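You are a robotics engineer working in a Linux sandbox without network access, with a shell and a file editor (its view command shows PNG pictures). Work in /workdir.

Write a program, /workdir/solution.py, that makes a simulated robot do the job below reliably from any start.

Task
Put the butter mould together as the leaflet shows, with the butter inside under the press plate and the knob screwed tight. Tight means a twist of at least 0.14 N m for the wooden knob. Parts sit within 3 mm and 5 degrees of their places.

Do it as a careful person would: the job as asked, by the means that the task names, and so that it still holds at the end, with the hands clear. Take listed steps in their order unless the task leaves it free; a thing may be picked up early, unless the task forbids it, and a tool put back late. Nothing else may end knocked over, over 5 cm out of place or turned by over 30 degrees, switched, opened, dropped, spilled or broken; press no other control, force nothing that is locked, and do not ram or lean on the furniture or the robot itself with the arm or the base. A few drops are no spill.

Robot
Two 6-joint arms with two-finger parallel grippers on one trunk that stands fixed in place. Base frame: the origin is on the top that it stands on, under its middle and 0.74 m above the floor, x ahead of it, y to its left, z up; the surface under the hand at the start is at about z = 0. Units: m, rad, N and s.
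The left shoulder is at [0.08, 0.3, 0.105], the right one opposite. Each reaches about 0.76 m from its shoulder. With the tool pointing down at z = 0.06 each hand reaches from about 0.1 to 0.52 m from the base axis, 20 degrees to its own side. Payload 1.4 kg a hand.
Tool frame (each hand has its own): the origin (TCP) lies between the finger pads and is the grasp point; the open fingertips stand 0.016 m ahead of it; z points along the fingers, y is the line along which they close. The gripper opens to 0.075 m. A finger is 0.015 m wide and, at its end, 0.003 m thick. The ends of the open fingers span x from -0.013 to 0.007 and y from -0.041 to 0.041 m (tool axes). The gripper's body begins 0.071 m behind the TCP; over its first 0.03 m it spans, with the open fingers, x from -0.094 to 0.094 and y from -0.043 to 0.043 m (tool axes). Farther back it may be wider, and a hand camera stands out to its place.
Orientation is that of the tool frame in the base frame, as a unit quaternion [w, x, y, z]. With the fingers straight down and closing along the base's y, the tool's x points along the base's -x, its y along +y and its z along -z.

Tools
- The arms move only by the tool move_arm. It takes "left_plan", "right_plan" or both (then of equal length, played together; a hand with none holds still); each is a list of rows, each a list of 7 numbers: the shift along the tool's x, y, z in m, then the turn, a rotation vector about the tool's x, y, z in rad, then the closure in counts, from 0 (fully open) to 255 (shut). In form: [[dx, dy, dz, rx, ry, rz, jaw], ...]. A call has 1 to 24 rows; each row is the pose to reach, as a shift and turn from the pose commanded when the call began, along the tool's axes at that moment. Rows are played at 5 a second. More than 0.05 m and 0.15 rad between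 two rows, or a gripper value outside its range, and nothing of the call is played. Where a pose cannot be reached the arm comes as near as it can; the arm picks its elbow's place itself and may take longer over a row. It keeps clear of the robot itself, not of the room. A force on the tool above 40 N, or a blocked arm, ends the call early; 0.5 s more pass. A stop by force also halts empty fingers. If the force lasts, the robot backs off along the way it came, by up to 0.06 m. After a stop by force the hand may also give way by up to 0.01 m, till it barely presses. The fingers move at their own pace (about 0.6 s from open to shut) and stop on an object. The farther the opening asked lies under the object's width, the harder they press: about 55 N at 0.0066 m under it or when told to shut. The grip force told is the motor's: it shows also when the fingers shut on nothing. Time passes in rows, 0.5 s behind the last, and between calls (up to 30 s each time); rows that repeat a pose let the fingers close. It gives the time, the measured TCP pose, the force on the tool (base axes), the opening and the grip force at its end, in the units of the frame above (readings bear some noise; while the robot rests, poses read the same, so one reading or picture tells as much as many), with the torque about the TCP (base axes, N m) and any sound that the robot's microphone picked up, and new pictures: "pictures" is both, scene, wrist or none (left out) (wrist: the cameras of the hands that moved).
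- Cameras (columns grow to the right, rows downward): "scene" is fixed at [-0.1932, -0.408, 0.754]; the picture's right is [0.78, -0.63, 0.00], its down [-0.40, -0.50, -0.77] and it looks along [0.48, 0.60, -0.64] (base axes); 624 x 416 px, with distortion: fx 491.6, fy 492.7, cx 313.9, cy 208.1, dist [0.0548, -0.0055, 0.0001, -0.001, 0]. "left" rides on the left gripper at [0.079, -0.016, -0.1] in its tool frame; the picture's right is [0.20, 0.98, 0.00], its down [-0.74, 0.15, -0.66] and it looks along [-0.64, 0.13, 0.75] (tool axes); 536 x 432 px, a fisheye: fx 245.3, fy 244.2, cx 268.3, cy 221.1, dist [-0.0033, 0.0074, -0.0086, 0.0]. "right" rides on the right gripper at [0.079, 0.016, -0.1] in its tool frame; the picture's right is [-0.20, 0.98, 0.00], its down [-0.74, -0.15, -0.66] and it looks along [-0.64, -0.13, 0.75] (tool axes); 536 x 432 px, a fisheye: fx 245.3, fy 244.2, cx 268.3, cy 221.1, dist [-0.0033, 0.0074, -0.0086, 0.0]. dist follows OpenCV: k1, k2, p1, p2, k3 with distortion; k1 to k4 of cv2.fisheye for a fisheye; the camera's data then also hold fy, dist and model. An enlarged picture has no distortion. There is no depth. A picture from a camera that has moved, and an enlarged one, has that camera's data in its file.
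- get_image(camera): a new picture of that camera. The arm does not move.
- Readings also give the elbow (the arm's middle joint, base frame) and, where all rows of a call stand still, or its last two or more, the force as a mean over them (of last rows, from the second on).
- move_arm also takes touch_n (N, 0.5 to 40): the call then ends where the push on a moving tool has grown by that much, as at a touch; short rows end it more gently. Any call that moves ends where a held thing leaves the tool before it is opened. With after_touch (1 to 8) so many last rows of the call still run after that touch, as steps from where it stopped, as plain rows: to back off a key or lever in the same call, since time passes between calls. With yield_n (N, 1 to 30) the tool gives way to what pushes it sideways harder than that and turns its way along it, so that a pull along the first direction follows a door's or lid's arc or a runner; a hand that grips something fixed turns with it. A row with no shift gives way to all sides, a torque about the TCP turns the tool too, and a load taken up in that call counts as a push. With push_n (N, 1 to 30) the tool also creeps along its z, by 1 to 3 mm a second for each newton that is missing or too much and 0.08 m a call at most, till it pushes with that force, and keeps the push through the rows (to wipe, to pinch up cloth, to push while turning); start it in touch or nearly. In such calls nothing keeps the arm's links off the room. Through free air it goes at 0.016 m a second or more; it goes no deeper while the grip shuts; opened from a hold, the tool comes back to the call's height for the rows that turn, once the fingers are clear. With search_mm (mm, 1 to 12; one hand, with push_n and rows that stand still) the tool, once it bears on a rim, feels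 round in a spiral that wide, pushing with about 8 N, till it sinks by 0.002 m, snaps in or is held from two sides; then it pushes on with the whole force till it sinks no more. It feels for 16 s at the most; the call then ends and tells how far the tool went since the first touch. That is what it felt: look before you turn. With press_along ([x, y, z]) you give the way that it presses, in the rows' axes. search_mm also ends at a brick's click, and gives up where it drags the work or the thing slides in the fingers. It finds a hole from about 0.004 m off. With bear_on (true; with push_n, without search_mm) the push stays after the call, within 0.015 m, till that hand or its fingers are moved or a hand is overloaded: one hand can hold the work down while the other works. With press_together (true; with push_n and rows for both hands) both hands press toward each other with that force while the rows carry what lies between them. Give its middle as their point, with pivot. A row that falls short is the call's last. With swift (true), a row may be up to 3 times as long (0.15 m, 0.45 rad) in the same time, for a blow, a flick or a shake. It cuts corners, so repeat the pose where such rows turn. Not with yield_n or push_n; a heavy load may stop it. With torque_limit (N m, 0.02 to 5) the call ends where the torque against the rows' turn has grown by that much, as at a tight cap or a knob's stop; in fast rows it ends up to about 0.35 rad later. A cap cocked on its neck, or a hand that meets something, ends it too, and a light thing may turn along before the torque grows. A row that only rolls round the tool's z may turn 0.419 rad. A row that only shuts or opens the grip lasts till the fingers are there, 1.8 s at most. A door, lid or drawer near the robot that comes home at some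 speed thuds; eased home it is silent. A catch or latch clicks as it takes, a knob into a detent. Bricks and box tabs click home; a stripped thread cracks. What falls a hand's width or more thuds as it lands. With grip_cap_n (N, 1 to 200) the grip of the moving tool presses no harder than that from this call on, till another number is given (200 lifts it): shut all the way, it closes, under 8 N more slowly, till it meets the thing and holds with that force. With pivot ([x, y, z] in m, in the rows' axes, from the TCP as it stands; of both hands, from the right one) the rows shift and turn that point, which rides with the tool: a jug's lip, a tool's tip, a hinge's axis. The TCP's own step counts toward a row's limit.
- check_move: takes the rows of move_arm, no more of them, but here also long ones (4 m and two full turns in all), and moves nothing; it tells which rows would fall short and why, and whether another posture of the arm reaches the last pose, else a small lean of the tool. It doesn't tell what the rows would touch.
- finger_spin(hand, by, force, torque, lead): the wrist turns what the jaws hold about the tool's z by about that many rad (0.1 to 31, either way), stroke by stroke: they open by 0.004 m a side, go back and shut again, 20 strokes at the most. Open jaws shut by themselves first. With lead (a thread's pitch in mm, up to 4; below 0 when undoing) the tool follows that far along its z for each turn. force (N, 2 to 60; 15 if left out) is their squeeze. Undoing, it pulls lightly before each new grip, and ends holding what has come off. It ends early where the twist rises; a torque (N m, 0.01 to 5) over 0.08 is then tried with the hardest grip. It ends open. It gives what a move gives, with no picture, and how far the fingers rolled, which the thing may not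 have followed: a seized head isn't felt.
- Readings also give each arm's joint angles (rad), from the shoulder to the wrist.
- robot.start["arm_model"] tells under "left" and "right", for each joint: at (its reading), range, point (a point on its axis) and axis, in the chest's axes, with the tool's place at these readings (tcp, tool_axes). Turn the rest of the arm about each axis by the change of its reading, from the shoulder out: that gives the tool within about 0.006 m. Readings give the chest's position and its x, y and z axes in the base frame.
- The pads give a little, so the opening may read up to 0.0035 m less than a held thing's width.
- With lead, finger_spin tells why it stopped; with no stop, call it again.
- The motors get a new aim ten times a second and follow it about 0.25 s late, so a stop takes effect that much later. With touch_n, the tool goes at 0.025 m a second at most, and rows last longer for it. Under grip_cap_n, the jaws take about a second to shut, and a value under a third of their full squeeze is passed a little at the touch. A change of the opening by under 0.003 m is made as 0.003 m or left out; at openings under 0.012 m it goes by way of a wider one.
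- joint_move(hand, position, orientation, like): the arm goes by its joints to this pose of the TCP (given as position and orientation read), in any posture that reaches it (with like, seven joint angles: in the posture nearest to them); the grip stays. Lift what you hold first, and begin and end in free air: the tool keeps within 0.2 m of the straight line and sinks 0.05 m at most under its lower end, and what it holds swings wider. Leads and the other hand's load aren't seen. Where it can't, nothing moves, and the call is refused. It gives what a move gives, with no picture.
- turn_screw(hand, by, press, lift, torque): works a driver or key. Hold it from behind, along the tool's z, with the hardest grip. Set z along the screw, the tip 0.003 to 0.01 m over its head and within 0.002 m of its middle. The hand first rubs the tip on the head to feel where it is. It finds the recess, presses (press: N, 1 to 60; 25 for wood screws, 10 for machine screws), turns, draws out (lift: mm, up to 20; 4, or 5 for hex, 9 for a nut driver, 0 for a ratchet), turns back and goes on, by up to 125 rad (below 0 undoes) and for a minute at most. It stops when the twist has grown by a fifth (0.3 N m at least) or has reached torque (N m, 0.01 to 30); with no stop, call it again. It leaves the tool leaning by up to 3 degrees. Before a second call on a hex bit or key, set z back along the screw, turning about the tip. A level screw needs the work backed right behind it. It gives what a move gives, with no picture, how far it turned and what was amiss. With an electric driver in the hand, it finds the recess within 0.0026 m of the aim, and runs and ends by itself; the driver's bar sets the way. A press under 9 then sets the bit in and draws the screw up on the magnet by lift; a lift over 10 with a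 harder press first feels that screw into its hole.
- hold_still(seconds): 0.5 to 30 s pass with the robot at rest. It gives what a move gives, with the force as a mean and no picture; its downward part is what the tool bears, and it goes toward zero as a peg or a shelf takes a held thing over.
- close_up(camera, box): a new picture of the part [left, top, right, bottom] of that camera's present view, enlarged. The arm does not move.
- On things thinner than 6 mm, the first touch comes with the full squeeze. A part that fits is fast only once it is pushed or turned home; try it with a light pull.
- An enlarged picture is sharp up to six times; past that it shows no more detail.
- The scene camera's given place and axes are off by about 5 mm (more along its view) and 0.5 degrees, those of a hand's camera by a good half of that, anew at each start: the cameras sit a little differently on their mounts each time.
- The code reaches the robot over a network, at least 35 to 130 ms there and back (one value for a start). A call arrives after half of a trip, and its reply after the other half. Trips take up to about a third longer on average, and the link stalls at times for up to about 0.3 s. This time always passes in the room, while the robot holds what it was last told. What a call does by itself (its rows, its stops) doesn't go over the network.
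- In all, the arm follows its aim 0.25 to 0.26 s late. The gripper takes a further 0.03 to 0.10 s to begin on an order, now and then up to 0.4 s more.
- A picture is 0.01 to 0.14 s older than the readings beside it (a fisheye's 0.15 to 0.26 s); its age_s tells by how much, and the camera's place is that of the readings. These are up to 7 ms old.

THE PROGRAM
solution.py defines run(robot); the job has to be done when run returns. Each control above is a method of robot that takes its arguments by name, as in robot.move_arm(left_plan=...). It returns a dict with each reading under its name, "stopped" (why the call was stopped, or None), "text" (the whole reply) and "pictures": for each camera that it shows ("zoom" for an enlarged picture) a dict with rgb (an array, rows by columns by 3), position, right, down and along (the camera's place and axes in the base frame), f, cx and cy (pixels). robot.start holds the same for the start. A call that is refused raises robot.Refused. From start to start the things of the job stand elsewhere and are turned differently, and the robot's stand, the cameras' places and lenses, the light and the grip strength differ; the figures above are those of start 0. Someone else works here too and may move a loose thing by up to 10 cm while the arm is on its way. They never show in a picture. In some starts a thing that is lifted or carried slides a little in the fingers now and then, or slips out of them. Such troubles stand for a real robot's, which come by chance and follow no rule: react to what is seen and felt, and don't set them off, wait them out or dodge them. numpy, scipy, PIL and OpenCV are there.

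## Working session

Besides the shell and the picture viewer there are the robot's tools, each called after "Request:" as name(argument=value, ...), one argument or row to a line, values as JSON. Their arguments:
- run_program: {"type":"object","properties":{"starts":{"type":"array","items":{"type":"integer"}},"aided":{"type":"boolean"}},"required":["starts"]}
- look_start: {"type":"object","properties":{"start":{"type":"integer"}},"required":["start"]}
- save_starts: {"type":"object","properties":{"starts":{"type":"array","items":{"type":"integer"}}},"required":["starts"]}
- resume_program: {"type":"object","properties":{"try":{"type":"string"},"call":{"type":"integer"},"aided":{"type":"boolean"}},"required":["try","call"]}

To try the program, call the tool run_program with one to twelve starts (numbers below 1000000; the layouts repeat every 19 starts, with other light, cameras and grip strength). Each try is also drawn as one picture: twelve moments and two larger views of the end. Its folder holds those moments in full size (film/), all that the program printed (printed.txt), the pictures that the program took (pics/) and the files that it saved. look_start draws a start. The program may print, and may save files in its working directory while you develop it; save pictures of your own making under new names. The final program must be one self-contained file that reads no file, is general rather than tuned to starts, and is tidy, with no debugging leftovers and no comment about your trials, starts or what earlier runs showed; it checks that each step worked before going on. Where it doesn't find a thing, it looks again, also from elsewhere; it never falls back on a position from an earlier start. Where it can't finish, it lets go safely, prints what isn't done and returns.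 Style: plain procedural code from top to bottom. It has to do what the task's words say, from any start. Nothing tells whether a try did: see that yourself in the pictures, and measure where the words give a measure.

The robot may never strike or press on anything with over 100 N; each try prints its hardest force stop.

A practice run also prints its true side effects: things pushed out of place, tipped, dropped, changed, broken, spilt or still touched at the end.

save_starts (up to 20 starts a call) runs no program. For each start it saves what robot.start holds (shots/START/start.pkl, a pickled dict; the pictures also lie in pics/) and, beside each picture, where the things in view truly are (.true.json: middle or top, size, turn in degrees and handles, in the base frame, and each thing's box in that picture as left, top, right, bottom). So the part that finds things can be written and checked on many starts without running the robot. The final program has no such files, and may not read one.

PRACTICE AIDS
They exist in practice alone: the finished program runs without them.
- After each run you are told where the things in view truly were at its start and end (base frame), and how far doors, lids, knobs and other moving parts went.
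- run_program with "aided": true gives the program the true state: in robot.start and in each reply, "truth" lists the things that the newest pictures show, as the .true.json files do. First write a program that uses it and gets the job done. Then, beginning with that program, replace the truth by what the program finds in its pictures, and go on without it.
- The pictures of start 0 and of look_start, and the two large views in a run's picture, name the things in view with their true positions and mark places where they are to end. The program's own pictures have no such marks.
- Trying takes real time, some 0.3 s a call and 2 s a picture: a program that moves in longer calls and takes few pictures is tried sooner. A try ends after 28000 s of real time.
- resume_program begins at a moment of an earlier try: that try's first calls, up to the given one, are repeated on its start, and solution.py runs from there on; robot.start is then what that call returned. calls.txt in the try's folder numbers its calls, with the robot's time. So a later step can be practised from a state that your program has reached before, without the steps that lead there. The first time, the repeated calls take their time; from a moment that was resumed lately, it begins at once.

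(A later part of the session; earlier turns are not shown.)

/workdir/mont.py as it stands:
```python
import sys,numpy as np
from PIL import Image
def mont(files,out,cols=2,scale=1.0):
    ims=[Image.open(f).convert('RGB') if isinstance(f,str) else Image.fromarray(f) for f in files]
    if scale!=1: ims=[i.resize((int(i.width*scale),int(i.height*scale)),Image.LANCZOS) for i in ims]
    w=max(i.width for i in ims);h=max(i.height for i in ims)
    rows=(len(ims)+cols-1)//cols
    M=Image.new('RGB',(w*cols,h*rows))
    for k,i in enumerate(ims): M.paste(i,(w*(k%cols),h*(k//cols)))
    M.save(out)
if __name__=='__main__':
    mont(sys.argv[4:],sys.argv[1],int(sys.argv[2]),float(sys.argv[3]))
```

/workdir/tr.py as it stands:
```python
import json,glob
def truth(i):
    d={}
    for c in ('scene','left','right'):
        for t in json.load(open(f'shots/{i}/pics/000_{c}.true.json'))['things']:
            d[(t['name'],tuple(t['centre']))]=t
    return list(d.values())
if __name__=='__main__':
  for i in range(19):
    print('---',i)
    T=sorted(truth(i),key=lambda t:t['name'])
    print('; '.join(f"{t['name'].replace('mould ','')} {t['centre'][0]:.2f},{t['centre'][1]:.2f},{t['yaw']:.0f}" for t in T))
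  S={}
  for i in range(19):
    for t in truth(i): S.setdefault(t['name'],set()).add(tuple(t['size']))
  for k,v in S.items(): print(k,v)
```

View /workdir/pics/a.png

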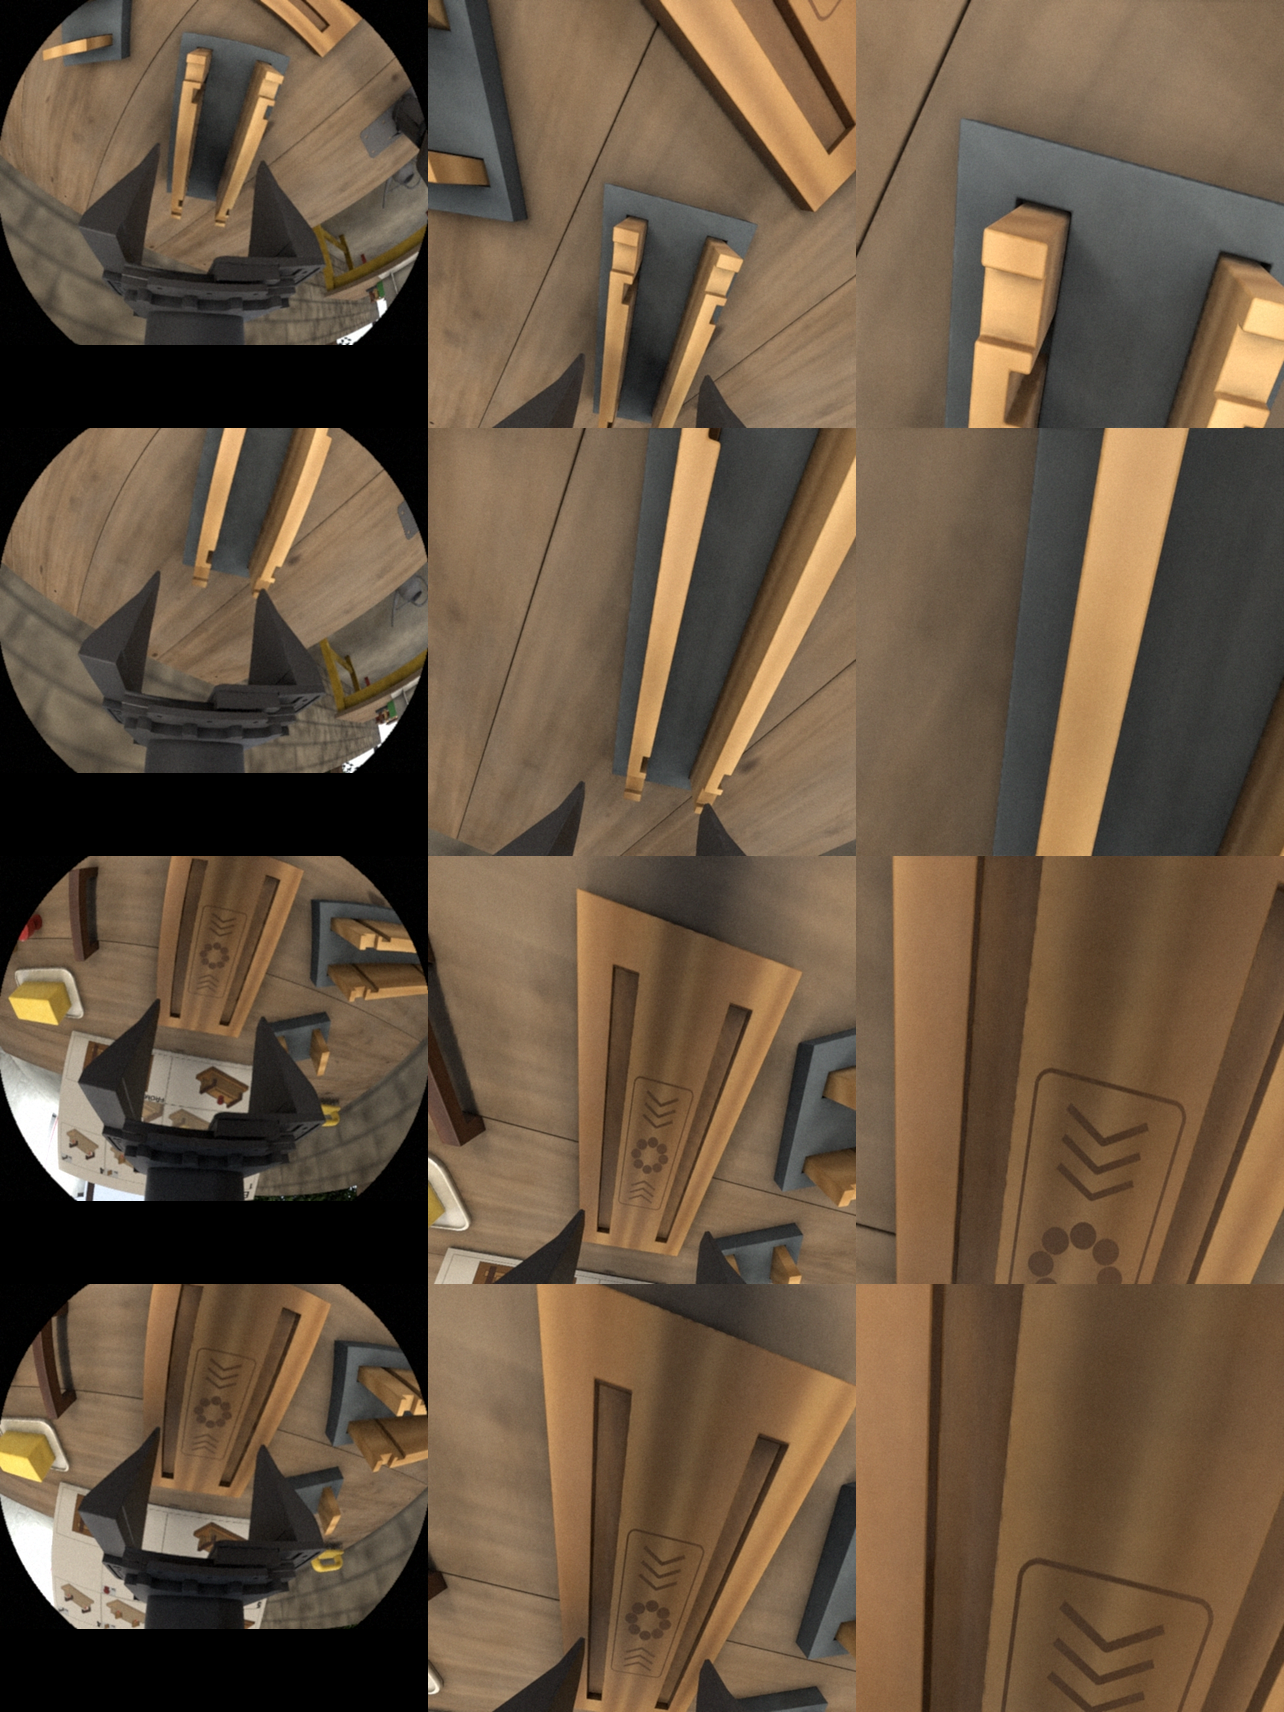

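```bash
mkdir -p /workdir/dev && cd /workdir/dev; cat > v0.py <<'E'
import numpy as np, cv2, pickle
from scipy.spatial.transform import Rotation as Rot
def pose(R=None,p=(0,0,0)):
    T=np.eye(4)
    if R is not None: T[:3,:3]=R
    T[:3,3]=p
    return T
def flat(x,y,z,yaw): return pose(Rot.from_euler('z',yaw).as_matrix(),(x,y,z))
def inv(T): return pose(T[:3,:3].T,-T[:3,:3].T@T[:3,3])
def apply(T,X): return X@T[:3,:3].T+T[:3,3]
def twist(v): return pose(Rot.from_rotvec(v[3:]).as_matrix(),v[:3])
def log(T): return np.r_[T[:3,3],Rot.from_matrix(T[:3,:3]).as_rotvec()]
def campose(p):
    R=np.c_[p['right'],p['down'],p['along']]
    u,_,vt=np.linalg.svd(R)
    return pose(u@vt,p['position'])
def project(p,X):
    m=p.get('model')
    if m=='fisheye':
        r=np.hypot(X[...,0],X[...,1])+1e-12
        t=np.arctan2(r,X[...,2]);k=p['dist'];t2=t*t
        s=t*(1+t2*(k[0]+t2*(k[1]+t2*(k[2]+t2*k[3]))))/r
        x,y=X[...,0]*s,X[...,1]*s
    else:
        z=np.maximum(X[...,2],1e-4);x,y=X[...,0]/z,X[...,1]/z
        if m:
            k1,k2,p1,p2,k3=p['dist'];r2=x*x+y*y;s=1+r2*(k1+r2*(k2+r2*k3))
            x,y=x*s+2*p1*x*y+p2*(r2+2*x*x),y*s+p1*(r2+2*y*y)+2*p2*x*y
    return np.stack([p['f']*x+p['cx'],p.get('fy',p['f'])*y+p['cy']],-1)
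def rays(p,uv):
    uv=np.asarray(uv,float).reshape(-1,1,2);m=p.get('model')
    K=np.array([[p['f'],0,p['cx']],[0,p.get('fy',p['f']),p['cy']],[0,0,1]])
    if m=='fisheye': xy=cv2.fisheye.undistortPoints(uv,K,np.array(p['dist'],float))
    else: xy=cv2.undistortPoints(uv,K,np.array(p['dist'],float) if m else None)
    d=np.c_[xy.reshape(-1,2),np.ones(len(uv))]
    return d/np.linalg.norm(d,axis=1)[:,None]
def rectify(p,C,T,ax,rng_u,rng_v,level,res):
    "picture resampled on a plane of object T; ax=(u axis,v axis,normal axis)"
    u=np.arange(rng_u[0],rng_u[1],res);v=np.arange(rng_v[1],rng_v[0],-res)
    X=np.zeros((len(v),len(u),3));X[...,ax[0]]=u[None];X[...,ax[1]]=v[:,None];X[...,ax[2]]=level
    uv=project(p,apply(inv(C)@T,X)).astype(np.float32)
    return cv2.remap(p['rgb'],uv[...,0],uv[...,1],cv2.INTER_CUBIC)
E
python3 - <<'E'
import pickle,numpy as np
from v0 import *
start,L=pickle.load(open('../runs/004_start7/log.pkl','rb'))
for i,(n,k,r) in enumerate(L[:19]): print(i,n,list(r.get('pictures',{}).keys()), [k for k in r.keys() if not k.startswith(('left','right'))] if i in(0,2,3,14) else '')
print(L[14][2]['text'])
# FK check
am=start['arm_model']['left']
def fk(am,q):
    T=np.eye(4)
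    for j in range(7):
        a=np.array(am['axis'][j]);
        if not a.any(): continue
        a=a/np.linalg.norm(a);P=np.array(am['point'][j]);R=Rot.from_rotvec(a*(q[j]-am['at'][j])).as_matrix()
        T=T@pose(R,P-R@P)
    u,_,vt=np.linalg.svd(np.array(am['tool_axes']).T)
    return pose(None,start['chest position'])@T@pose(u@vt,am['tcp'])
for n,k,r in L[:30]:
    if n in('joint_move','move_arm'):
        q=r['left_orientation'];T=pose(Rot.from_quat(q[1:]+q[:1]).as_matrix(),r['left_position'])
        print((log(inv(T)@fk(am,r['left_joint angles']))*1000).round(1))
print((fk(am,[0,0,0,np.pi/2,np.pi/2,np.pi/2,0])).round(4))
E
```

```text
0 joint_move [] ['stopped', 'text', 'clock', 'chest position', 'chest axes', 'truth', 'pictures']
1 joint_move [] 
2 get_image ['left'] ['stopped', 'text', 'taken', 'truth', 'pictures']
3 close_up ['zoom'] ['stopped', 'text', '1.16 times; it has an f, cx and cy of its own', 'truth', 'pictures']
4 close_up ['zoom'] 
5 joint_move [] 
6 get_image ['left'] 
7 close_up ['zoom'] 
8 close_up ['zoom'] 
9 joint_move [] 
10 get_image ['left'] 
11 close_up ['zoom'] 
12 close_up ['zoom'] 
13 move_arm [] 
14 get_image ['left'] ['stopped', 'text', 'taken', 'truth', 'pictures']
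15 close_up ['zoom'] 
16 close_up ['zoom'] 
17 check_move [] 
18 move_arm [] 
taken
[-0.4  0.1 -0.1 -0.1 -1.5  0.8]
[-0.1 -0.3 -0.1  1.3  0.  -0.2]
[-0.2 -0.6  0.3  0.5  0.2 -2.5]
[-0.4  0.1  0.   0.4 -0.   1. ]
[ 0.1  0.3 -0.2  0.4 -0.2 -1. ]
[-0.  -0.2  0.2  0.8  1.8 -1. ]
[-0.2 -0.5  0.2  1.4  1.8 -1.1]
[-0.1 -0.3 -0.3  1.3  0.8 -1.1]
[-0.   0.1 -0.   1.4  1.8 -1.1]
[ 0.1 -0.3  0.3  1.4  2.8 -1.1]
[ 0.  -0.  -0.2  1.4 -0.2 -1.1]
[ 0.1  0.  -0.2  1.5 -0.2 -3.1]
[-0.3 -0.4  0.2  1.4  1.8 -1.1]
[-0.7 -0.2 -0.5  1.3 -2.2 -1. ]
[ 0.1 -0.1  0.2  0.9 -0.2 -1. ]
[-0.6 -0.1 -0.4  0.8 -2.2 -1. ]
[-0.1  0.3 -0.4  0.6  0.8 -3. ]
[[-1.000e+00 -0.000e+00 -0.000e+00  2.811e-01]
 [-0.000e+00  1.000e+00 -1.000e-04  3.001e-01]
 [ 0.000e+00 -1.000e-04 -1.000e+00  1.888e-01]
 [ 0.000e+00  0.000e+00  0.000e+00  1.000e+00]]
```

```bash
cd /workdir/dev; cat > v1.py <<'E'
from v0 import *
import itertools
def solid(add,cut=(),step=3.0):
    "add, cut: boxes (x0,x1,y0,y1,z0,z1) in mm"
    allb=np.array(list(add)+list(cut),float).reshape(-1,3,2)
    g=[np.unique(allb[:,a]) for a in range(3)]
    mid=np.stack(np.meshgrid(*[(v[1:]+v[:-1])/2 for v in g],indexing='ij'),-1)
    occ=np.zeros(mid.shape[:3],bool)
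    for k,b in enumerate(allb):
        occ[((mid>b[:,0])&(mid<b[:,1])).all(-1)]=k<len(add)
    boxes=[];left=occ.copy()
    for i in zip(*np.nonzero(occ)):
        if not left[i]: continue
        lo=list(i);hi=[v+1 for v in i]
        for a in range(3):
            for side in (0,1):
              while True:
                l,h=list(lo),list(hi)
                if side: h[a]+=1
                else: l[a]-=1
                if l[a]<0 or h[a]>occ.shape[a] or not occ[l[0]:h[0],l[1]:h[1],l[2]:h[2]].all(): break
                lo,hi=l,h
        left[lo[0]:hi[0],lo[1]:hi[1],lo[2]:hi[2]]=False
        boxes.append([[g[a][lo[a]] for a in range(3)],[g[a][hi[a]] for a in range(3)]])
    pad=np.pad(occ,1);P=[];E=[];N=[];I=[];n=0
    for a in range(3):
        b,c=(a+1)%3,(a+2)%3;o=pad.transpose(a,b,c)
        for j,k in itertools.product(range(len(g[b])),range(len(g[c]))):
            quad=o[1:-1,j:j+2,k:k+2].reshape(-1,4);i=0
            for key,run in itertools.groupby(map(tuple,quad)):
                m=len(list(run));s0,s1=g[a][i],g[a][i+m];i+=m
                if sum(key) not in(1,3): continue
                out=np.zeros(3);out[[b,c]]=np.sign(-np.array(key,float)@[[-1,-1],[-1,1],[1,-1],[1,1]])
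                cnt=max(1,int(round((s1-s0-2)/step)))
                for s in s0+1+(np.arange(cnt)+.5)*(s1-s0-2)/cnt:
                    p=np.zeros(3);p[[a,b,c]]=s,g[b][j],g[c][k]
                    P.append(p);E.append(np.eye(3)[a]);N.append(out);I.append(n)
                n+=1
    return dict(P=np.array(P)/1e3,E=np.array(E),N=np.array(N),I=np.array(I),boxes=np.array(boxes)/1e3,g=g)
def blocked(X,eye,boxes):
    d=eye-X;d=np.where(np.abs(d)<1e-9,1e-9,d)
    t=(boxes[None]-X[:,None,None])/d[:,None,None]
    return (np.maximum(t.min(2).max(-1),0)<np.minimum(t.max(2).min(-1),1)).any(1)
def visible(k,objs):
    "objs: list of (model, pose in camera)"
    m,T=objs[k];X=apply(T,m['P']+m['N']*1e-4);ok=np.ones(len(X),bool)
    for mo,To in objs:
        Ti=inv(To);ok[ok]&=~blocked(apply(Ti,X[ok]),Ti[:3,3],mo['boxes'])
    return ok
def prep(p):
    if 'L' not in p: p['L']=cv2.GaussianBlur(np.log(p['rgb'].astype(np.float32)+12),(0,0),0.7)
    return p['L']
def measure(p,m,T,ok,win):
    idx=np.nonzero(ok)[0];X=apply(T,m['P'][idx]);e=m['E'][idx]@T[:3,:3].T
    uv=project(p,X);t=project(p,X+1e-4*e)-uv;ln=np.linalg.norm(t,axis=1);t/=ln[:,None]+1e-12
    h,w=p['rgb'].shape[:2]
    keep=(X[:,2]>.01)&(uv[:,0]>4)&(uv[:,0]<w-5)&(uv[:,1]>4)&(uv[:,1]<h-5)
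    idx,uv,t,e,X=idx[keep],uv[keep],t[keep],e[keep],X[keep]
    if not len(idx): return None
    n=np.c_[-t[:,1],t[:,0]];o=np.arange(-win-1,win+1.01,.5)
    prof=0
    for s in(-2,0,2):
        q=(uv[:,None]+o[None,:,None]*n[:,None]+s*t[:,None]).astype(np.float32)
        prof=prof+cv2.remap(prep(p),q[...,0],q[...,1],cv2.INTER_LINEAR,borderMode=cv2.BORDER_REPLICATE)/3
    g=np.linalg.norm(prof[:,2:]-prof[:,:-2],axis=-1);o=o[1:-1]
    pk=(g[:,1:-1]>=g[:,:-2])&(g[:,1:-1]>g[:,2:])
    sc=np.where(pk,np.minimum(g[:,1:-1],.12)*np.exp(-.5*(o[1:-1]/(win*.6))**2),0)
    j=sc.argmax(1)+1;r=np.arange(len(j));a,b,c=g[r,j-1],g[r,j],g[r,j+1]
    off=o[j]+.25*(a-c)/np.minimum(a-2*b+c,-1e-9)
    good=(sc.max(1)>0)&(b>.03)
    off=np.where(good,off,0)
    d=rays(p,uv+off[:,None]*n);mm=np.cross(d,e);mm/=np.linalg.norm(mm,axis=1)[:,None]
    return dict(idx=idx[good],m=mm[good],w=np.minimum(b[good]/.08,1)*p['f'],uv=(uv+off[:,None]*n)[good],n=len(idx))
def draw(p,objs,scale=1,meas=None):
    im=cv2.resize(p['rgb'],None,fx=scale,fy=scale,interpolation=cv2.INTER_CUBIC)
    for k,(m,T) in enumerate(objs):
        X=apply(T,m['P'][visible(k,objs)]);X=X[X[:,2]>.01]
        for u,v in (project(p,X)+.5)*scale-.5:
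            if abs(u)<5000 and abs(v)<5000: cv2.circle(im,(int(u*16),int(v*16)),12,(0,255,0),-1,cv2.LINE_AA,4)
    return im
def sym(*b):
    out=set()
    for sx,sy in itertools.product((1,-1),repeat=2):
        out.add(tuple(sorted((b[0]*sx,b[1]*sx)))+tuple(sorted((b[2]*sy,b[3]*sy)))+tuple(b[4:]))
    return sorted(out)
def fit1(pics,objs,k,wins=(12,8,5,3,2,2)):
    for win in wins:
        m,T=objs[k];ok=visible(k,objs)
        M=[x for x in (measure(p,m,T,ok,win) for p in pics) if x]
        idx=np.concatenate([x['idx'] for x in M]);mm=np.vstack([x['m'] for x in M]);w=np.concatenate([x['w'] for x in M])
        for it in range(4):
            X=apply(T,m['P'][idx]);D=np.linalg.norm(X,axis=1);r=(mm*X).sum(1)/D*w
            mo=mm@T[:3,:3];J=np.c_[mo,np.cross(m['P'][idx],mo)]*(w/D)[:,None]
            W=1/(1+(r/(win*.3))**2)
            T=T@twist(-np.linalg.solve(J.T@(J*W[:,None])+np.diag([1e4]*3+[1e2]*3),J.T@(W*r)))
        objs[k]=(m,T)
    return idx,mm,w,r
E
cat > t1.py <<'E'
from v1 import *
import sys; sys.path.append('..')
from mont import mont
start,L=pickle.load(open('../runs/004_start7/log.pkl','rb'))
base=solid([(-120,120,-62,62,0,22)],sym(-101,101,27,43,10,22))
out=[]
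for i in (10,14):
    pics=[list(L[i+j][2]['pictures'].values())[0] for j in range(3)]
    C=campose(pics[0]);W=flat(.356,.331,0,np.radians(3))
    objs=[(base,inv(C)@W)]
    out.append(draw(pics[1],objs))
    fit1(pics[:1],objs,0,(20,15,12,8,5,3))
    r=fit1(pics[:2],objs,0,(5,3,2))[3];print(np.median(np.abs(r)))
    C2=W@inv(objs[0][1]);print((C2[:3,3]-C[:3,3])*1e3,np.degrees(Rot.from_matrix(C2[:3,:3]@C[:3,:3].T).as_rotvec()))
    out.append(draw(pics[1],objs))
mont(out,'../pics/a.png',2)
E
python3 t1.py
```

```text
0.41522649747848367
[-11.07983629   3.1816636   -4.00665176] [ 0.5117344  -4.13460545  0.76890583]
0.46699230857672314
[-12.58598493   3.21039842  -3.97910448] [ 0.08376836 -4.43608566  0.5623094 ]
```

View /workdir/pics/a.png

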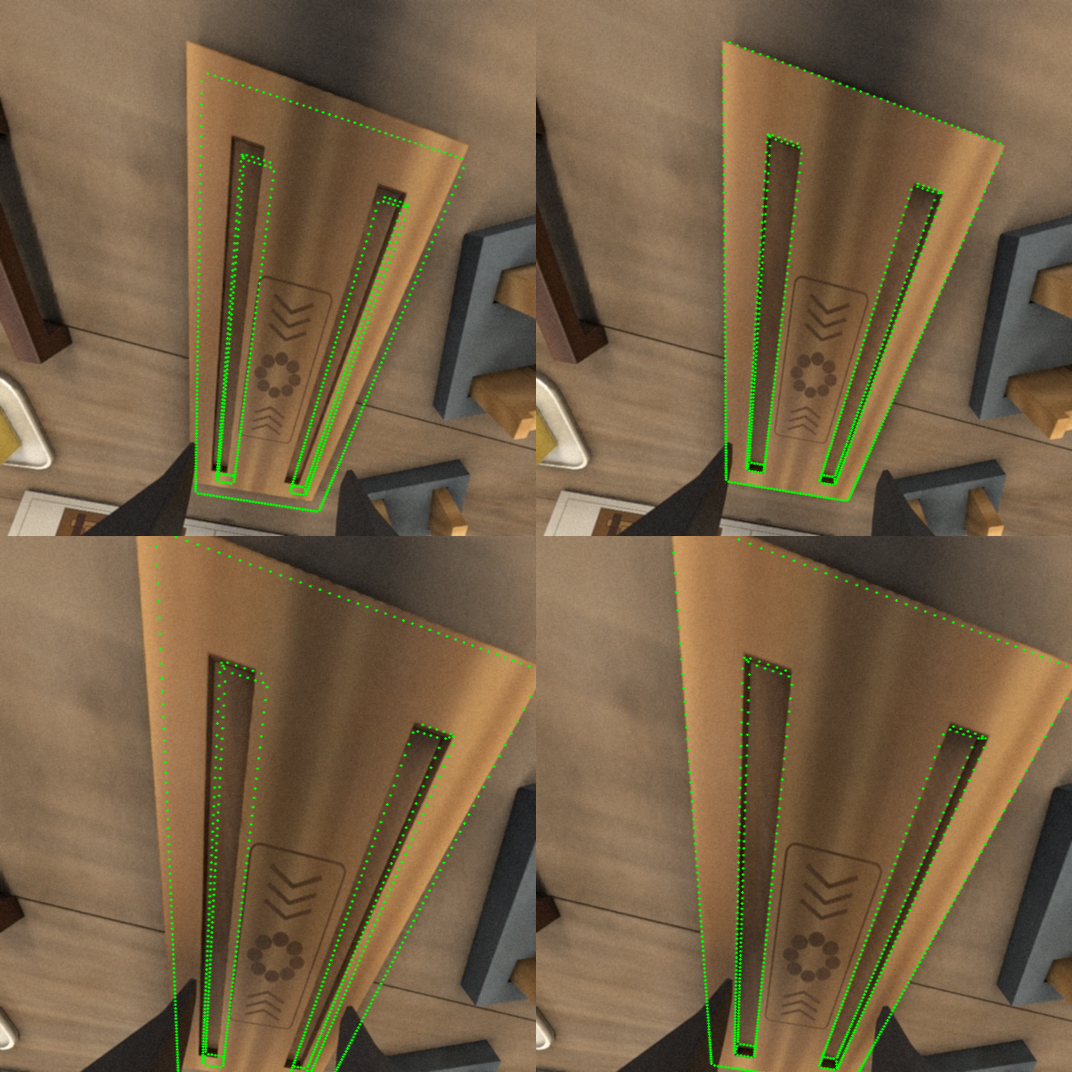

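```bash
cd /workdir; cat > solution.py <<'E'
import sys; sys.path.insert(0,'/workdir/dev')
from v0 import *
LOG=[]
def quat(R):
    q=Rot.from_matrix(R).as_quat(); return [float(q[3]),float(q[0]),float(q[1]),float(q[2])]
def down(yaw,pitch=0,roll=0):
    return Rot.from_euler('z',yaw).as_matrix()@np.diag([-1.,1,-1])@Rot.from_euler('yx',[pitch,roll]).as_matrix()
def run(robot):
    T=robot.start['truth']
    rng=np.random.default_rng(1)
    def look(hand,t,p,R,tiles):
        try: r=robot.joint_move(hand=hand,position=[float(v) for v in p],orientation=quat(R))
        except robot.Refused as e:
            return False
        r=robot.move_arm(**{hand+'_plan':[[0]*7]},pictures='wrist')
        pic=r['pictures'][hand];pics=[pic]
        W=flat(*t['centre'],np.radians(t['yaw']))
        X=np.array([[a,b,c] for a in(-.5,.5) for b in(-.5,.5) for c in(-.5,.5)])*t['size']
        uv=project(pic,apply(inv(campose(pic))@W,X))
        lo=np.clip(uv.min(0)-22,[40,0],[496,431]);hi=np.clip(uv.max(0)+22,[40,0],[496,431])
        if (hi-lo).min()>20:
          for i in range(tiles):
            for j in range(tiles):
                a=lo+(hi-lo)*[i/tiles,j/tiles];b=a+(hi-lo)/tiles
                try: pics.append(robot.close_up(camera=hand,box=[int(v) for v in (*a,*b)])['pictures']['zoom'])
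                except robot.Refused as e: print(e)
        LOG.append(dict(hand=hand,t=t,r={k:v for k,v in r.items() if k!='pictures'},pics=pics,cmd=pose(R,p)))
        return True
    for hand,sh in (('left',np.array([.06,.3])),('right',np.array([.06,-.3]))):
        for t in T:
            c=np.array(t['centre']);d=c[:2]-sh;az=np.arctan2(d[1],d[0])
            if t['name']=='mould base' and np.linalg.norm(d)<.47:
                n=0
                for k in range(60):
                    yaw=az+rng.uniform(-1.9,1.9)
                    p=c+[rng.uniform(-.1,.1),rng.uniform(-.1,.1),0]+np.array([np.cos(yaw),np.sin(yaw),0])*.04;p[2]=rng.uniform(.13,.22)
                    if np.linalg.norm(p[:2]-sh)<.16 or p[0]>.45 or p[0]<.17: continue
                    n+=look(hand,t,p,down(yaw,*(rng.uniform(-.25,.25,2)*(n%2))),1)
                    if n>=22:break
            if GEO(T) and t['name'] not in('leaflet','mould base','mould side','mould end','butter dish','scrubbing brush') and np.linalg.norm(d)<.47 and (c[1]>0.1)==(hand=='left'):
                for dy,ahead in ((0,0.02),(1.2,-0.04),(-1.2,-0.04),(-0.6,0.03),(0.6,-0.08)):
                    yaw=az+dy
                    p=c+np.array([np.cos(yaw),np.sin(yaw),0])*ahead;p[2]=.12 if 'holder' in t['name'] else .09
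                    look(hand,t,p,down(yaw),2)
        robot.joint_move(hand=hand,position=[.2,sh[1]*1.8,.22],orientation=quat(down(np.sign(sh[1]))))
    pickle.dump((robot.start,LOG),open('log.pkl','wb'))
def GEO(T):
    b=[t for t in T if t['name']=='mould base'][0]
    return abs(b['centre'][1]-.331)<.002
E
```

```text
(no output)
```

Request:
run_program(
  starts=[7,8,9,17],
  aided=true,
)

```text
start 7: the program crashed; ended at 79 s after 160 calls; force stops 0; side effects: none; picture: runs/005_start7/film.png
truly, at the start (base frame, m): mould base middle [0.356, 0.331, 0.011], turned 3.0 degrees; mould side middle [0.227, 0.528, 0.045], turned 117.0 degrees; mould end middle [0.449, 0.529, 0.04], turned -58.0 degrees; mould clamp middle [0.337, -0.133, 0.02], turned -51.0 degrees; mould side middle [0.281, 0.556, 0.045], turned 117.0 degrees; mould end middle [0.48, 0.478, 0.04], turned -58.0 degrees; mould clamp middle [0.327, 0.171, 0.02], turned -86.0 degrees; butter block middle [0.472, 0.057, 0.029], turned -85.0 degrees; press plate middle [0.327, -0.014, 0.016], turned -16.0 degrees; wooden knob middle [0.342, 0.063, 0.019], turned -174.0 degrees; side holder middle [0.254, 0.542, 0.012], turned -63.0 degrees; end holder middle [0.465, 0.503, 0.012], turned -58.0 degrees; butter dish middle [0.472, 0.057, 0.005], turned -85.0 degrees
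truly, at the end (base frame, m): mould base middle [0.356, 0.331, 0.011], turned 3.0 degrees; mould side middle [0.227, 0.528, 0.045], turned 117.0 degrees; mould end middle [0.449, 0.529, 0.04], turned -58.0 degrees; mould clamp middle [0.337, -0.133, 0.02], turned -51.0 degrees; mould side middle [0.281, 0.556, 0.045], turned 117.0 degrees; mould end middle [0.48, 0.478, 0.04], turned -58.0 degrees; mould clamp middle [0.327, 0.171, 0.02], turned -86.0 degrees; butter block middle [0.472, 0.057, 0.029], turned -85.0 degrees; press plate middle [0.327, -0.014, 0.016], turned -16.0 degrees; wooden knob middle [0.342, 0.063, 0.019], turned -174.0 degrees; end holder middle [0.465, 0.503, 0.012], turned -58.0 degrees; side holder middle [0.254, 0.542, 0.012], turned -63.0 degrees; leaflet middle [0.657, 0.306, 0.133], turned -91.0 degrees; butter dish middle [0.472, 0.057, 0.005], turned -85.0 degrees
Traceback (most recent call last):
  File "solution.py", line 45, in run
    robot.joint_move(hand=hand,position=[.2,sh[1]*1.8,.22],orientation=quat(down(np.sign(sh[1]))))
    ~~~~~~~~~~~~~~~~^^^^^^^^^^^^^^^^^^^^^^^^^^^^^^^^^^^^^^^^^^^^^^^^^^^^^^^^^^^^^^^^^^^^^^^^^^^^^^
Refused: it found no way there; nothing moved

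start 8: the program crashed; ended at 29 s after 82 calls; force stops 0; side effects: none; picture: runs/005_start8/film.png
truly, at the start (base frame, m): mould base middle [0.287, 0.02, 0.011], turned -179.0 degrees; mould side middle [0.205, 0.26, 0.045], turned 84.0 degrees; mould end middle [0.468, 0.196, 0.04], turned -79.0 degrees; mould clamp middle [0.326, -0.144, 0.02], turned 9.0 degrees; mould side middle [0.265, 0.253, 0.045], turned 84.0 degrees; mould end middle [0.48, 0.137, 0.04], turned -79.0 degrees; mould clamp middle [0.2, -0.349, 0.02], turned 141.0 degrees; butter block middle [0.469, -0.229, 0.029], turned -85.0 degrees; press plate middle [0.445, -0.411, 0.016], turned -34.0 degrees; wooden knob middle [0.272, -0.218, 0.019], turned 131.0 degrees; butter dish middle [0.469, -0.229, 0.005], turned -85.0 degrees; end holder middle [0.474, 0.167, 0.012], turned -79.0 degrees; side holder middle [0.235, 0.257, 0.012], turned -96.0 degrees; leaflet middle [0.65, -0.05, 0.133], turned -92.0 degrees; scrubbing brush middle [0.71, 0.473, 0.042], turned -96.0 degrees
truly, at the end (base frame, m): mould base middle [0.287, 0.02, 0.011], turned -179.0 degrees; mould side middle [0.205, 0.26, 0.045], turned 84.0 degrees; mould end middle [0.468, 0.196, 0.04], turned -79.0 degrees; mould clamp middle [0.326, -0.144, 0.02], turned 9.0 degrees; mould side middle [0.265, 0.253, 0.045], turned 84.0 degrees; mould end middle [0.48, 0.137, 0.04], turned -79.0 degrees; mould clamp middle [0.2, -0.349, 0.02], turned 141.0 degrees; butter block middle [0.469, -0.229, 0.029], turned -85.0 degrees; press plate middle [0.445, -0.411, 0.016], turned -34.0 degrees; wooden knob middle [0.272, -0.218, 0.019], turned 131.0 degrees; butter dish middle [0.469, -0.229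, 0.005], turned -85.0 degrees; side holder middle [0.235, 0.257, 0.012], turned -96.0 degrees; end holder middle [0.474, 0.167, 0.012], turned -79.0 degrees; leaflet middle [0.65, -0.05, 0.133], turned -92.0 degrees
Traceback (most recent call last):
  File "solution.py", line 45, in run
    robot.joint_move(hand=hand,position=[.2,sh[1]*1.8,.22],orientation=quat(down(np.sign(sh[1]))))
    ~~~~~~~~~~~~~~~~^^^^^^^^^^^^^^^^^^^^^^^^^^^^^^^^^^^^^^^^^^^^^^^^^^^^^^^^^^^^^^^^^^^^^^^^^^^^^^
Refused: it found no way there; nothing moved

start 9: the program crashed; ended at 27 s after 82 calls; force stops 0; side effects: none; picture: runs/005_start9/film.png
truly, at the start (base frame, m): mould base middle [0.324, 0.031, 0.011], turned 82.0 degrees; mould side middle [0.217, 0.332, 0.045], turned 72.0 degrees; mould end middle [0.486, 0.261, 0.04], turned -90.0 degrees; mould clamp middle [0.256, -0.185, 0.02], turned -37.0 degrees; mould side middle [0.274, 0.313, 0.045], turned 72.0 degrees; mould end middle [0.485, 0.201, 0.04], turned -90.0 degrees; mould clamp middle [0.455, -0.034, 0.02], turned -174.0 degrees; butter block middle [0.418, -0.208, 0.029], turned -103.0 degrees; press plate middle [0.298, -0.361, 0.016], turned -12.0 degrees; wooden knob middle [0.413, -0.392, 0.019], turned 143.0 degrees; butter dish middle [0.418, -0.208, 0.005], turned -103.0 degrees; end holder middle [0.486, 0.231, 0.012], turned -90.0 degrees; side holder middle [0.245, 0.322, 0.012], turned -108.0 degrees; leaflet middle [0.623, -0.07, 0.133], turned -95.0 degrees; scrubbing brush middle [0.71, 0.473, 0.042], turned -96.0 degrees
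truly, at the end (base frame, m): mould base middle [0.324, 0.031, 0.011], turned 82.0 degrees; mould side middle [0.217, 0.332, 0.045], turned 72.0 degrees; mould end middle [0.486, 0.261, 0.04], turned -90.0 degrees; mould clamp middle [0.256, -0.185, 0.02], turned -37.0 degrees; mould side middle [0.274, 0.313, 0.045], turned 72.0 degrees; mould end middle [0.485, 0.201, 0.04], turned -90.0 degrees; mould clamp middle [0.455, -0.034, 0.02], turned -174.0 degrees; butter block middle [0.418, -0.208, 0.029], turned -103.0 degrees; press plate middle [0.298, -0.361, 0.016], turned -12.0 degrees; wooden knob middle [0.413, -0.392, 0.019], turned 143.0 degrees; butter dish middle [0.418, -0.208, 0.005], turned -103.0 degrees; side holder middle [0.245, 0.322, 0.012], turned -108.0 degrees; leaflet middle [0.623, -0.07, 0.133], turned -95.0 degrees; end holder middle [0.486, 0.231, 0.012], turned -90.0 degrees
Traceback (most recent call last):
  File "solution.py", line 45, in run
    robot.joint_move(hand=hand,position=[.2,sh[1]*1.8,.22],orientation=quat(down(np.sign(sh[1]))))
    ~~~~~~~~~~~~~~~~^^^^^^^^^^^^^^^^^^^^^^^^^^^^^^^^^^^^^^^^^^^^^^^^^^^^^^^^^^^^^^^^^^^^^^^^^^^^^^
Refused: it found no way there; nothing moved

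start 17: the program crashed; ended at 32 s after 89 calls; force stops 0; side effects: none; picture: runs/005_start17/film.png
truly, at the start (base frame, m): mould base middle [0.3, 0.012, 0.011], turned -156.0 degrees; mould side middle [0.231, 0.3, 0.045], turned 114.0 degrees; mould end middle [0.452, 0.262, 0.04], turned -84.0 degrees; mould clamp middle [0.193, -0.159, 0.02], turned -81.0 degrees; mould side middle [0.286, 0.324, 0.045], turned 114.0 degrees; mould end middle [0.458, 0.202, 0.04], turned -84.0 degrees; mould clamp middle [0.191, -0.422, 0.02], turned 88.0 degrees; butter block middle [0.458, -0.221, 0.029], turned -90.0 degrees; press plate middle [0.477, -0.381, 0.016], turned -20.0 degrees; wooden knob middle [0.291, -0.146, 0.019], turned 57.0 degrees; end holder middle [0.455, 0.232, 0.012], turned -84.0 degrees; butter dish middle [0.458, -0.221, 0.005], turned -90.0 degrees; side holder middle [0.259, 0.312, 0.012], turned -66.0 degrees; leaflet middle [0.667, -0.058, 0.133], turned -94.0 degrees; scrubbing brush middle [0.71, 0.473, 0.042], turned -96.0 degrees
truly, at the end (base frame, m): mould base middle [0.3, 0.012, 0.011], turned -156.0 degrees; mould side middle [0.231, 0.3, 0.045], turned 114.0 degrees; mould end middle [0.452, 0.262, 0.04], turned -84.0 degrees; mould clamp middle [0.193, -0.159, 0.02], turned -81.0 degrees; mould side middle [0.286, 0.324, 0.045], turned 114.0 degrees; mould end middle [0.458, 0.202, 0.04], turned -84.0 degrees; mould clamp middle [0.191, -0.422, 0.02], turned 88.0 degrees; butter block middle [0.458, -0.221, 0.029], turned -90.0 degrees; press plate middle [0.477, -0.381, 0.016], turned -20.0 degrees; wooden knob middle [0.291, -0.146, 0.019], turned 57.0 degrees; butter dish middle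 [0.458, -0.221, 0.005], turned -90.0 degrees; side holder middle [0.259, 0.312, 0.012], turned -66.0 degrees; end holder middle [0.455, 0.232, 0.012], turned -84.0 degrees; leaflet middle [0.667, -0.058, 0.133], turned -94.0 degrees
Traceback (most recent call last):
  File "solution.py", line 45, in run
    robot.joint_move(hand=hand,position=[.2,sh[1]*1.8,.22],orientation=quat(down(np.sign(sh[1]))))
    ~~~~~~~~~~~~~~~~^^^^^^^^^^^^^^^^^^^^^^^^^^^^^^^^^^^^^^^^^^^^^^^^^^^^^^^^^^^^^^^^^^^^^^^^^^^^^^
Refused: it found no way there; nothing moved
```

```bash
cd /workdir/dev; cat > k0.py <<'E'
from v0 import *
USED=[0,1,3,4,5,6]
def turn(a,t):
    K=np.array([[0,-a[2],a[1]],[a[2],0,-a[0]],[-a[1],a[0],0]])
    return np.eye(3)+np.sin(t)*K+(1-np.cos(t))*K@K
def arm_of(start,hand):
    am=start['arm_model'][hand];c=np.array(start['chest position'])
    ax=np.array(am['axis'])[USED];ax/=np.linalg.norm(ax,axis=1)[:,None]
    u,_,vt=np.linalg.svd(np.array(am['tool_axes']).T)
    return dict(axis=ax,point=np.array(am['point'])[USED]+c,at=np.array(am['at'])[USED],range=np.array(am['range'])[USED],tool=pose(u@vt,am['tcp']+c))
def fk(A,q):
    T=np.eye(4);ax=[];pt=[]
    for a,P,t in zip(A['axis'],A['point'],q-A['at']):
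        ax.append(T[:3,:3]@a);pt.append(apply(T,P));R=turn(a,t);T=T@pose(R,P-R@P)
    return T@A['tool'],np.array(ax),np.array(pt)
def ik(A,G):
    d=G[:2,3]-A['point'][0,:2];az=np.arctan2(d[1],d[0]);yaw=np.arctan2(-G[0,1],G[1,1])
    rel=(yaw-az+np.pi)%(2*np.pi)-np.pi
    q=np.array([az*A['axis'][0,2],.4,1.5,1.2,1.57,rel*A['axis'][5,2]])
    for it in range(25):
        T,ax,pt=fk(A,q)
        e=np.r_[G[:3,3]-T[:3,3],Rot.from_matrix(G[:3,:3]@T[:3,:3].T).as_rotvec()*.2]
        if np.abs(e).max()<1e-4: return q,min((q-A['range'][:,0]).min(),(A['range'][:,1]-q).min())
        J=np.c_[np.cross(ax,T[:3,3]-pt),ax*.2].T
        s=J.T@np.linalg.solve(J@J.T+1e-5*np.eye(6),e);q=q+s*min(1,.5/np.abs(s).max())
    return q,-9
def down(yaw,pitch=0,roll=0):
    return Rot.from_euler('z',yaw).as_matrix()@np.diag([-1.,1,-1])@Rot.from_euler('yx',[pitch,roll]).as_matrix()
def quat(R):
    q=Rot.from_matrix(R).as_quat(); return [float(q[3]),float(q[0]),float(q[1]),float(q[2])]
E
python3 - <<'E'
from k0 import *
np.set_printoptions(suppress=True,linewidth=150)
s=pickle.load(open('../shots/7/start.pkl','rb'));A=arm_of(s,'left')
T,ax,pt=fk(A,np.array([0,0,np.pi/2,np.pi/2,np.pi/2,0]));print(pt.round(4),ax.round(3),T[:3,3])
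for pitch in (0,-.2,-.4):
  print('pitch',pitch,down(0,pitch)[:,2].round(2));print('     ',' '.join('%5.2f'%r for r in np.arange(.1,.62,.03)))
  for z in (.02,.06,.09,.12,.14,.16,.18,.2,.24,.28):
    print('%.2f '%z,' '.join('%5.2f'%ik(A,pose(down(0,pitch),[.06+r,.3,z]))[1] for r in np.arange(.1,.62,.03)))
import sys;sys.path.append('..')
import os;os.chdir('..')
from tr import truth
for i in range(19):
    o=''
    for t in sorted(truth(i),key=lambda t:t['name']):
        if t['name'] in('mould base','mould clamp','butter block','press plate','wooden knob','mould end'):
            c=np.array(t['centre'][:2]);o+=' %s %.2f/%.2f'%(t['name'].split()[-1],np.linalg.norm(c-[.06,.3]),np.linalg.norm(c-[.06,-.3]))
    print(i,o)
E
```

```text
[[0.0602 0.3001 0.0642]
 [0.0802 0.3001 0.1051]
 [0.0802 0.3001 0.3692]
 [0.3252 0.3001 0.4291]
 [0.3647 0.3001 0.3551]
 [0.3252 0.3001 0.3198]] [[ 0.  0. -1.]
 [ 0.  1.  0.]
 [ 0.  1.  0.]
 [ 0.  1.  0.]
 [ 1. -0. -0.]
 [ 0.  0.  1.]] [0.28111962 0.30005432 0.18881832]
pitch 0 [ 0.  0. -1.]
       0.10  0.13  0.16  0.19  0.22  0.25  0.28  0.31  0.34  0.37  0.40  0.43  0.46  0.49  0.52  0.55  0.58  0.61
0.02   0.46  0.55  0.63  0.65  0.65  0.63  0.61  0.57  0.52  0.46  0.37  0.26  0.08 -9.00 -9.00 -9.00 -9.00 -9.00
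0.06   0.35  0.41  0.45  0.47  0.48  0.47  0.45  0.42  0.37  0.31  0.23  0.10 -9.00 -9.00 -9.00 -9.00 -9.00 -9.00
0.09   0.23  0.29  0.33  0.35  0.36  0.36  0.34  0.31  0.26  0.20  0.10 -0.06 -9.00 -9.00 -9.00 -9.00 -9.00 -9.00
0.12   0.11  0.17  0.20  0.23  0.24  0.24  0.22  0.19  0.14  0.07 -0.04 -9.00 -9.00 -9.00 -9.00 -9.00 -9.00 -9.00
0.14   0.04  0.09  0.13  0.15  0.16  0.16  0.14  0.11  0.06 -0.02 -0.16 -9.00 -9.00 -9.00 -9.00 -9.00 -9.00 -9.00
0.16  -0.04  0.01  0.05  0.07  0.08  0.08  0.06  0.02 -0.03 -0.12 -9.00 -9.00 -9.00 -9.00 -9.00 -9.00 -9.00 -9.00
0.18  -0.11 -0.06 -0.03 -0.01  0.00 -0.00 -0.03 -0.06 -0.13 -0.25 -9.00 -9.00 -9.00 -9.00 -9.00 -9.00 -9.00 -9.00
0.20  -0.18 -0.14 -0.11 -0.09 -0.08 -0.09 -0.11 -0.16 -0.24 -9.00 -9.00 -9.00 -9.00 -9.00 -9.00 -9.00 -9.00 -9.00
0.24  -0.33 -0.29 -0.27 -0.25 -0.25 -0.27 -0.31 -0.40 -9.00 -9.00 -9.00 -9.00 -9.00 -9.00 -9.00 -9.00 -9.00 -9.00
0.28  -0.49 -0.46 -0.44 -0.44 -0.46 -0.50 -0.65 -9.00 -9.00 -9.00 -9.00 -9.00 -9.00 -9.00 -9.00 -9.00 -9.00 -9.00
pitch -0.2 [ 0.2   0.   -0.98]
       0.10  0.13  0.16  0.19  0.22  0.25  0.28  0.31  0.34  0.37  0.40  0.43  0.46  0.49  0.52  0.55  0.58  0.61
0.02   0.37  0.43  0.50  0.59  0.69  0.80  0.83  0.81  0.78  0.74  0.68  0.61  0.52  0.39 -9.00 -9.00 -9.00 -9.00
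0.06   0.39  0.49  0.56  0.61  0.65  0.66  0.66  0.65  0.63  0.59  0.54  0.47  0.37  0.20 -9.00 -9.00 -9.00 -9.00
0.09   0.28  0.37  0.44  0.49  0.52  0.54  0.54  0.53  0.51  0.48  0.42  0.35  0.24 -9.00 -9.00 -9.00 -9.00 -9.00
0.12   0.18  0.25  0.32  0.37  0.40  0.42  0.42  0.42  0.39  0.36  0.30  0.22  0.07 -9.00 -9.00 -9.00 -9.00 -9.00
0.14   0.11  0.18  0.24  0.29  0.32  0.34  0.35  0.34  0.31  0.27  0.21  0.12 -9.00 -9.00 -9.00 -9.00 -9.00 -9.00
0.16   0.04  0.11  0.17  0.21  0.24  0.26  0.27  0.26  0.23  0.19  0.12 -0.00 -9.00 -9.00 -9.00 -9.00 -9.00 -9.00
0.18  -0.02  0.04  0.10  0.14  0.17  0.18  0.18  0.17  0.14  0.10  0.01 -0.21 -9.00 -9.00 -9.00 -9.00 -9.00 -9.00
0.20  -0.09 -0.03  0.02  0.06  0.09  0.10  0.10  0.09  0.05 -0.01 -0.12 -9.00 -9.00 -9.00 -9.00 -9.00 -9.00 -9.00
0.24  -0.22 -0.17 -0.13 -0.10 -0.08 -0.07 -0.08 -0.11 -0.16 -0.31 -9.00 -9.00 -9.00 -9.00 -9.00 -9.00 -9.00 -9.00
0.28  -0.37 -0.33 -0.29 -0.27 -0.26 -0.26 -0.30 -0.37 -9.00 -9.00 -9.00 -9.00 -9.00 -9.00 -9.00 -9.00 -9.00 -9.00
pitch -0.4 [ 0.39  0.   -0.92]
       0.10  0.13  0.16  0.19  0.22  0.25  0.28  0.31  0.34  0.37  0.40  0.43  0.46  0.49  0.52  0.55  0.58  0.61
0.02   0.28  0.32  0.37  0.44  0.52  0.61  0.72  0.83  0.95  1.02  0.99  0.94  0.88  0.80  0.70  0.54 -9.00 -9.00
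0.06   0.41  0.47  0.52  0.58  0.65  0.74  0.83  0.89  0.88  0.87  0.84  0.79  0.73  0.66  0.54  0.31 -9.00 -9.00
0.09   0.32  0.44  0.54  0.62  0.68  0.73  0.75  0.77  0.76  0.75  0.72  0.68  0.62  0.54  0.40 -9.00 -9.00 -9.00
0.12   0.24  0.34  0.43  0.50  0.56  0.60  0.63  0.65  0.65  0.63  0.60  0.56  0.50  0.40  0.19 -9.00 -9.00 -9.00
0.14   0.18  0.27  0.36  0.43  0.48  0.53  0.55  0.57  0.57  0.55  0.52  0.48  0.41  0.30 -9.00 -9.00 -9.00 -9.00
0.16   0.12  0.21  0.29  0.36  0.41  0.45  0.47  0.49  0.49  0.47  0.44  0.39  0.31  0.16 -9.00 -9.00 -9.00 -9.00
0.18   0.07  0.15  0.22  0.28  0.33  0.37  0.40  0.41  0.41  0.39  0.35  0.30  0.20 -9.00 -9.00 -9.00 -9.00 -9.00
0.20   0.01  0.09  0.16  0.21  0.26  0.29  0.32  0.33  0.32  0.30  0.26  0.19  0.05 -9.00 -9.00 -9.00 -9.00 -9.00
0.24  -0.11 -0.04  0.02  0.07  0.11  0.14  0.15  0.16  0.14  0.11  0.04 -0.19 -9.00 -9.00 -9.00 -9.00 -9.00 -9.00
0.28  -0.24 -0.18 -0.13 -0.09 -0.05 -0.03 -0.03 -0.04 -0.08 -0.17 -9.00 -9.00 -9.00 -9.00 -9.00 -9.00 -9.00 -9.00
0  block 0.46/0.51 base 0.33/0.72 clamp 0.11/0.57 clamp 0.62/0.52 end 0.46/0.94 end 0.42/0.88 plate 0.56/0.34 knob 0.37/0.25
1  block 0.57/0.46 base 0.34/0.43 clamp 0.43/0.56 clamp 0.39/0.22 end 0.34/0.71 end 0.37/0.68 plate 0.65/0.23 knob 0.74/0.41
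2  block 0.57/0.36 base 0.30/0.39 clamp 0.47/0.21 clamp 0.75/0.22 end 0.41/0.74 end 0.41/0.69 plate 0.64/0.21 knob 0.71/0.43
3  block 0.45/0.46 base 0.30/0.73 clamp 0.29/0.61 clamp 0.22/0.54 end 0.52/0.97 end 0.48/0.92 plate 0.30/0.34 knob 0.45/0.73
4  block 0.65/0.41 base 0.39/0.30 clamp 0.64/0.28 clamp 0.50/0.53 end 0.37/0.62 end 0.41/0.59 plate 0.68/0.16 knob 0.77/0.50
5  block 0.47/0.51 base 0.22/0.64 clamp 0.21/0.43 clamp 0.32/0.48 end 0.43/0.92 end 0.43/0.89 plate 0.40/0.23 knob 0.48/0.33
6  block 0.50/0.53 base 0.20/0.54 clamp 0.44/0.38 clamp 0.60/0.42 end 0.39/0.78 end 0.36/0.72 plate 0.36/0.32 knob 0.37/0.53
7  block 0.48/0.55 base 0.30/0.70 clamp 0.51/0.32 clamp 0.30/0.54 end 0.45/0.92 end 0.46/0.88 plate 0.41/0.39 knob 0.37/0.46
8  block 0.67/0.42 base 0.36/0.39 clamp 0.52/0.31 clamp 0.66/0.15 end 0.42/0.64 end 0.45/0.61 plate 0.81/0.40 knob 0.56/0.23
9  block 0.62/0.37 base 0.38/0.42 clamp 0.52/0.23 clamp 0.52/0.48 end 0.43/0.70 end 0.44/0.66 plate 0.70/0.25 knob 0.78/0.36
10  block 0.54/0.37 base 0.31/0.42 clamp 0.41/0.22 clamp 0.71/0.38 end 0.43/0.79 end 0.43/0.74 plate 0.64/0.17 knob 0.51/0.15
11  block 0.46/0.48 base 0.18/0.55 clamp 0.37/0.67 clamp 0.40/0.28 end 0.40/0.85 end 0.42/0.83 plate 0.52/0.31 knob 0.59/0.42
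12  block 0.54/0.44 base 0.28/0.51 clamp 0.51/0.21 clamp 0.71/0.30 end 0.40/0.79 end 0.36/0.73 plate 0.78/0.42 knob 0.42/0.35
13  block 0.64/0.38 base 0.32/0.34 clamp 0.57/0.19 clamp 0.44/0.45 end 0.38/0.69 end 0.40/0.64 plate 0.77/0.33 knob 0.79/0.46
14  block 0.58/0.45 base 0.28/0.43 clamp 0.49/0.55 clamp 0.46/0.20 end 0.38/0.67 end 0.41/0.63 plate 0.70/0.32 knob 0.73/0.58
15  block 0.50/0.52 base 0.20/0.61 clamp 0.34/0.51 clamp 0.37/0.44 end 0.42/0.81 end 0.45/0.79 plate 0.61/0.39 knob 0.46/0.25
16  block 0.76/0.35 base 0.42/0.29 clamp 0.88/0.34 clamp 0.54/0.15 end 0.36/0.56 end 0.40/0.52 plate 0.76/0.19 knob 0.62/0.38
17  block 0.66/0.41 base 0.37/0.39 clamp 0.48/0.19 clamp 0.73/0.18 end 0.39/0.69 end 0.41/0.64 plate 0.80/0.42 knob 0.50/0.28
18  block 0.49/0.45 base 0.24/0.45 clamp 0.36/0.33 clamp 0.60/0.50 end 0.42/0.86 end 0.40/0.81 plate 0.49/0.26 knob 0.69/0.53
```

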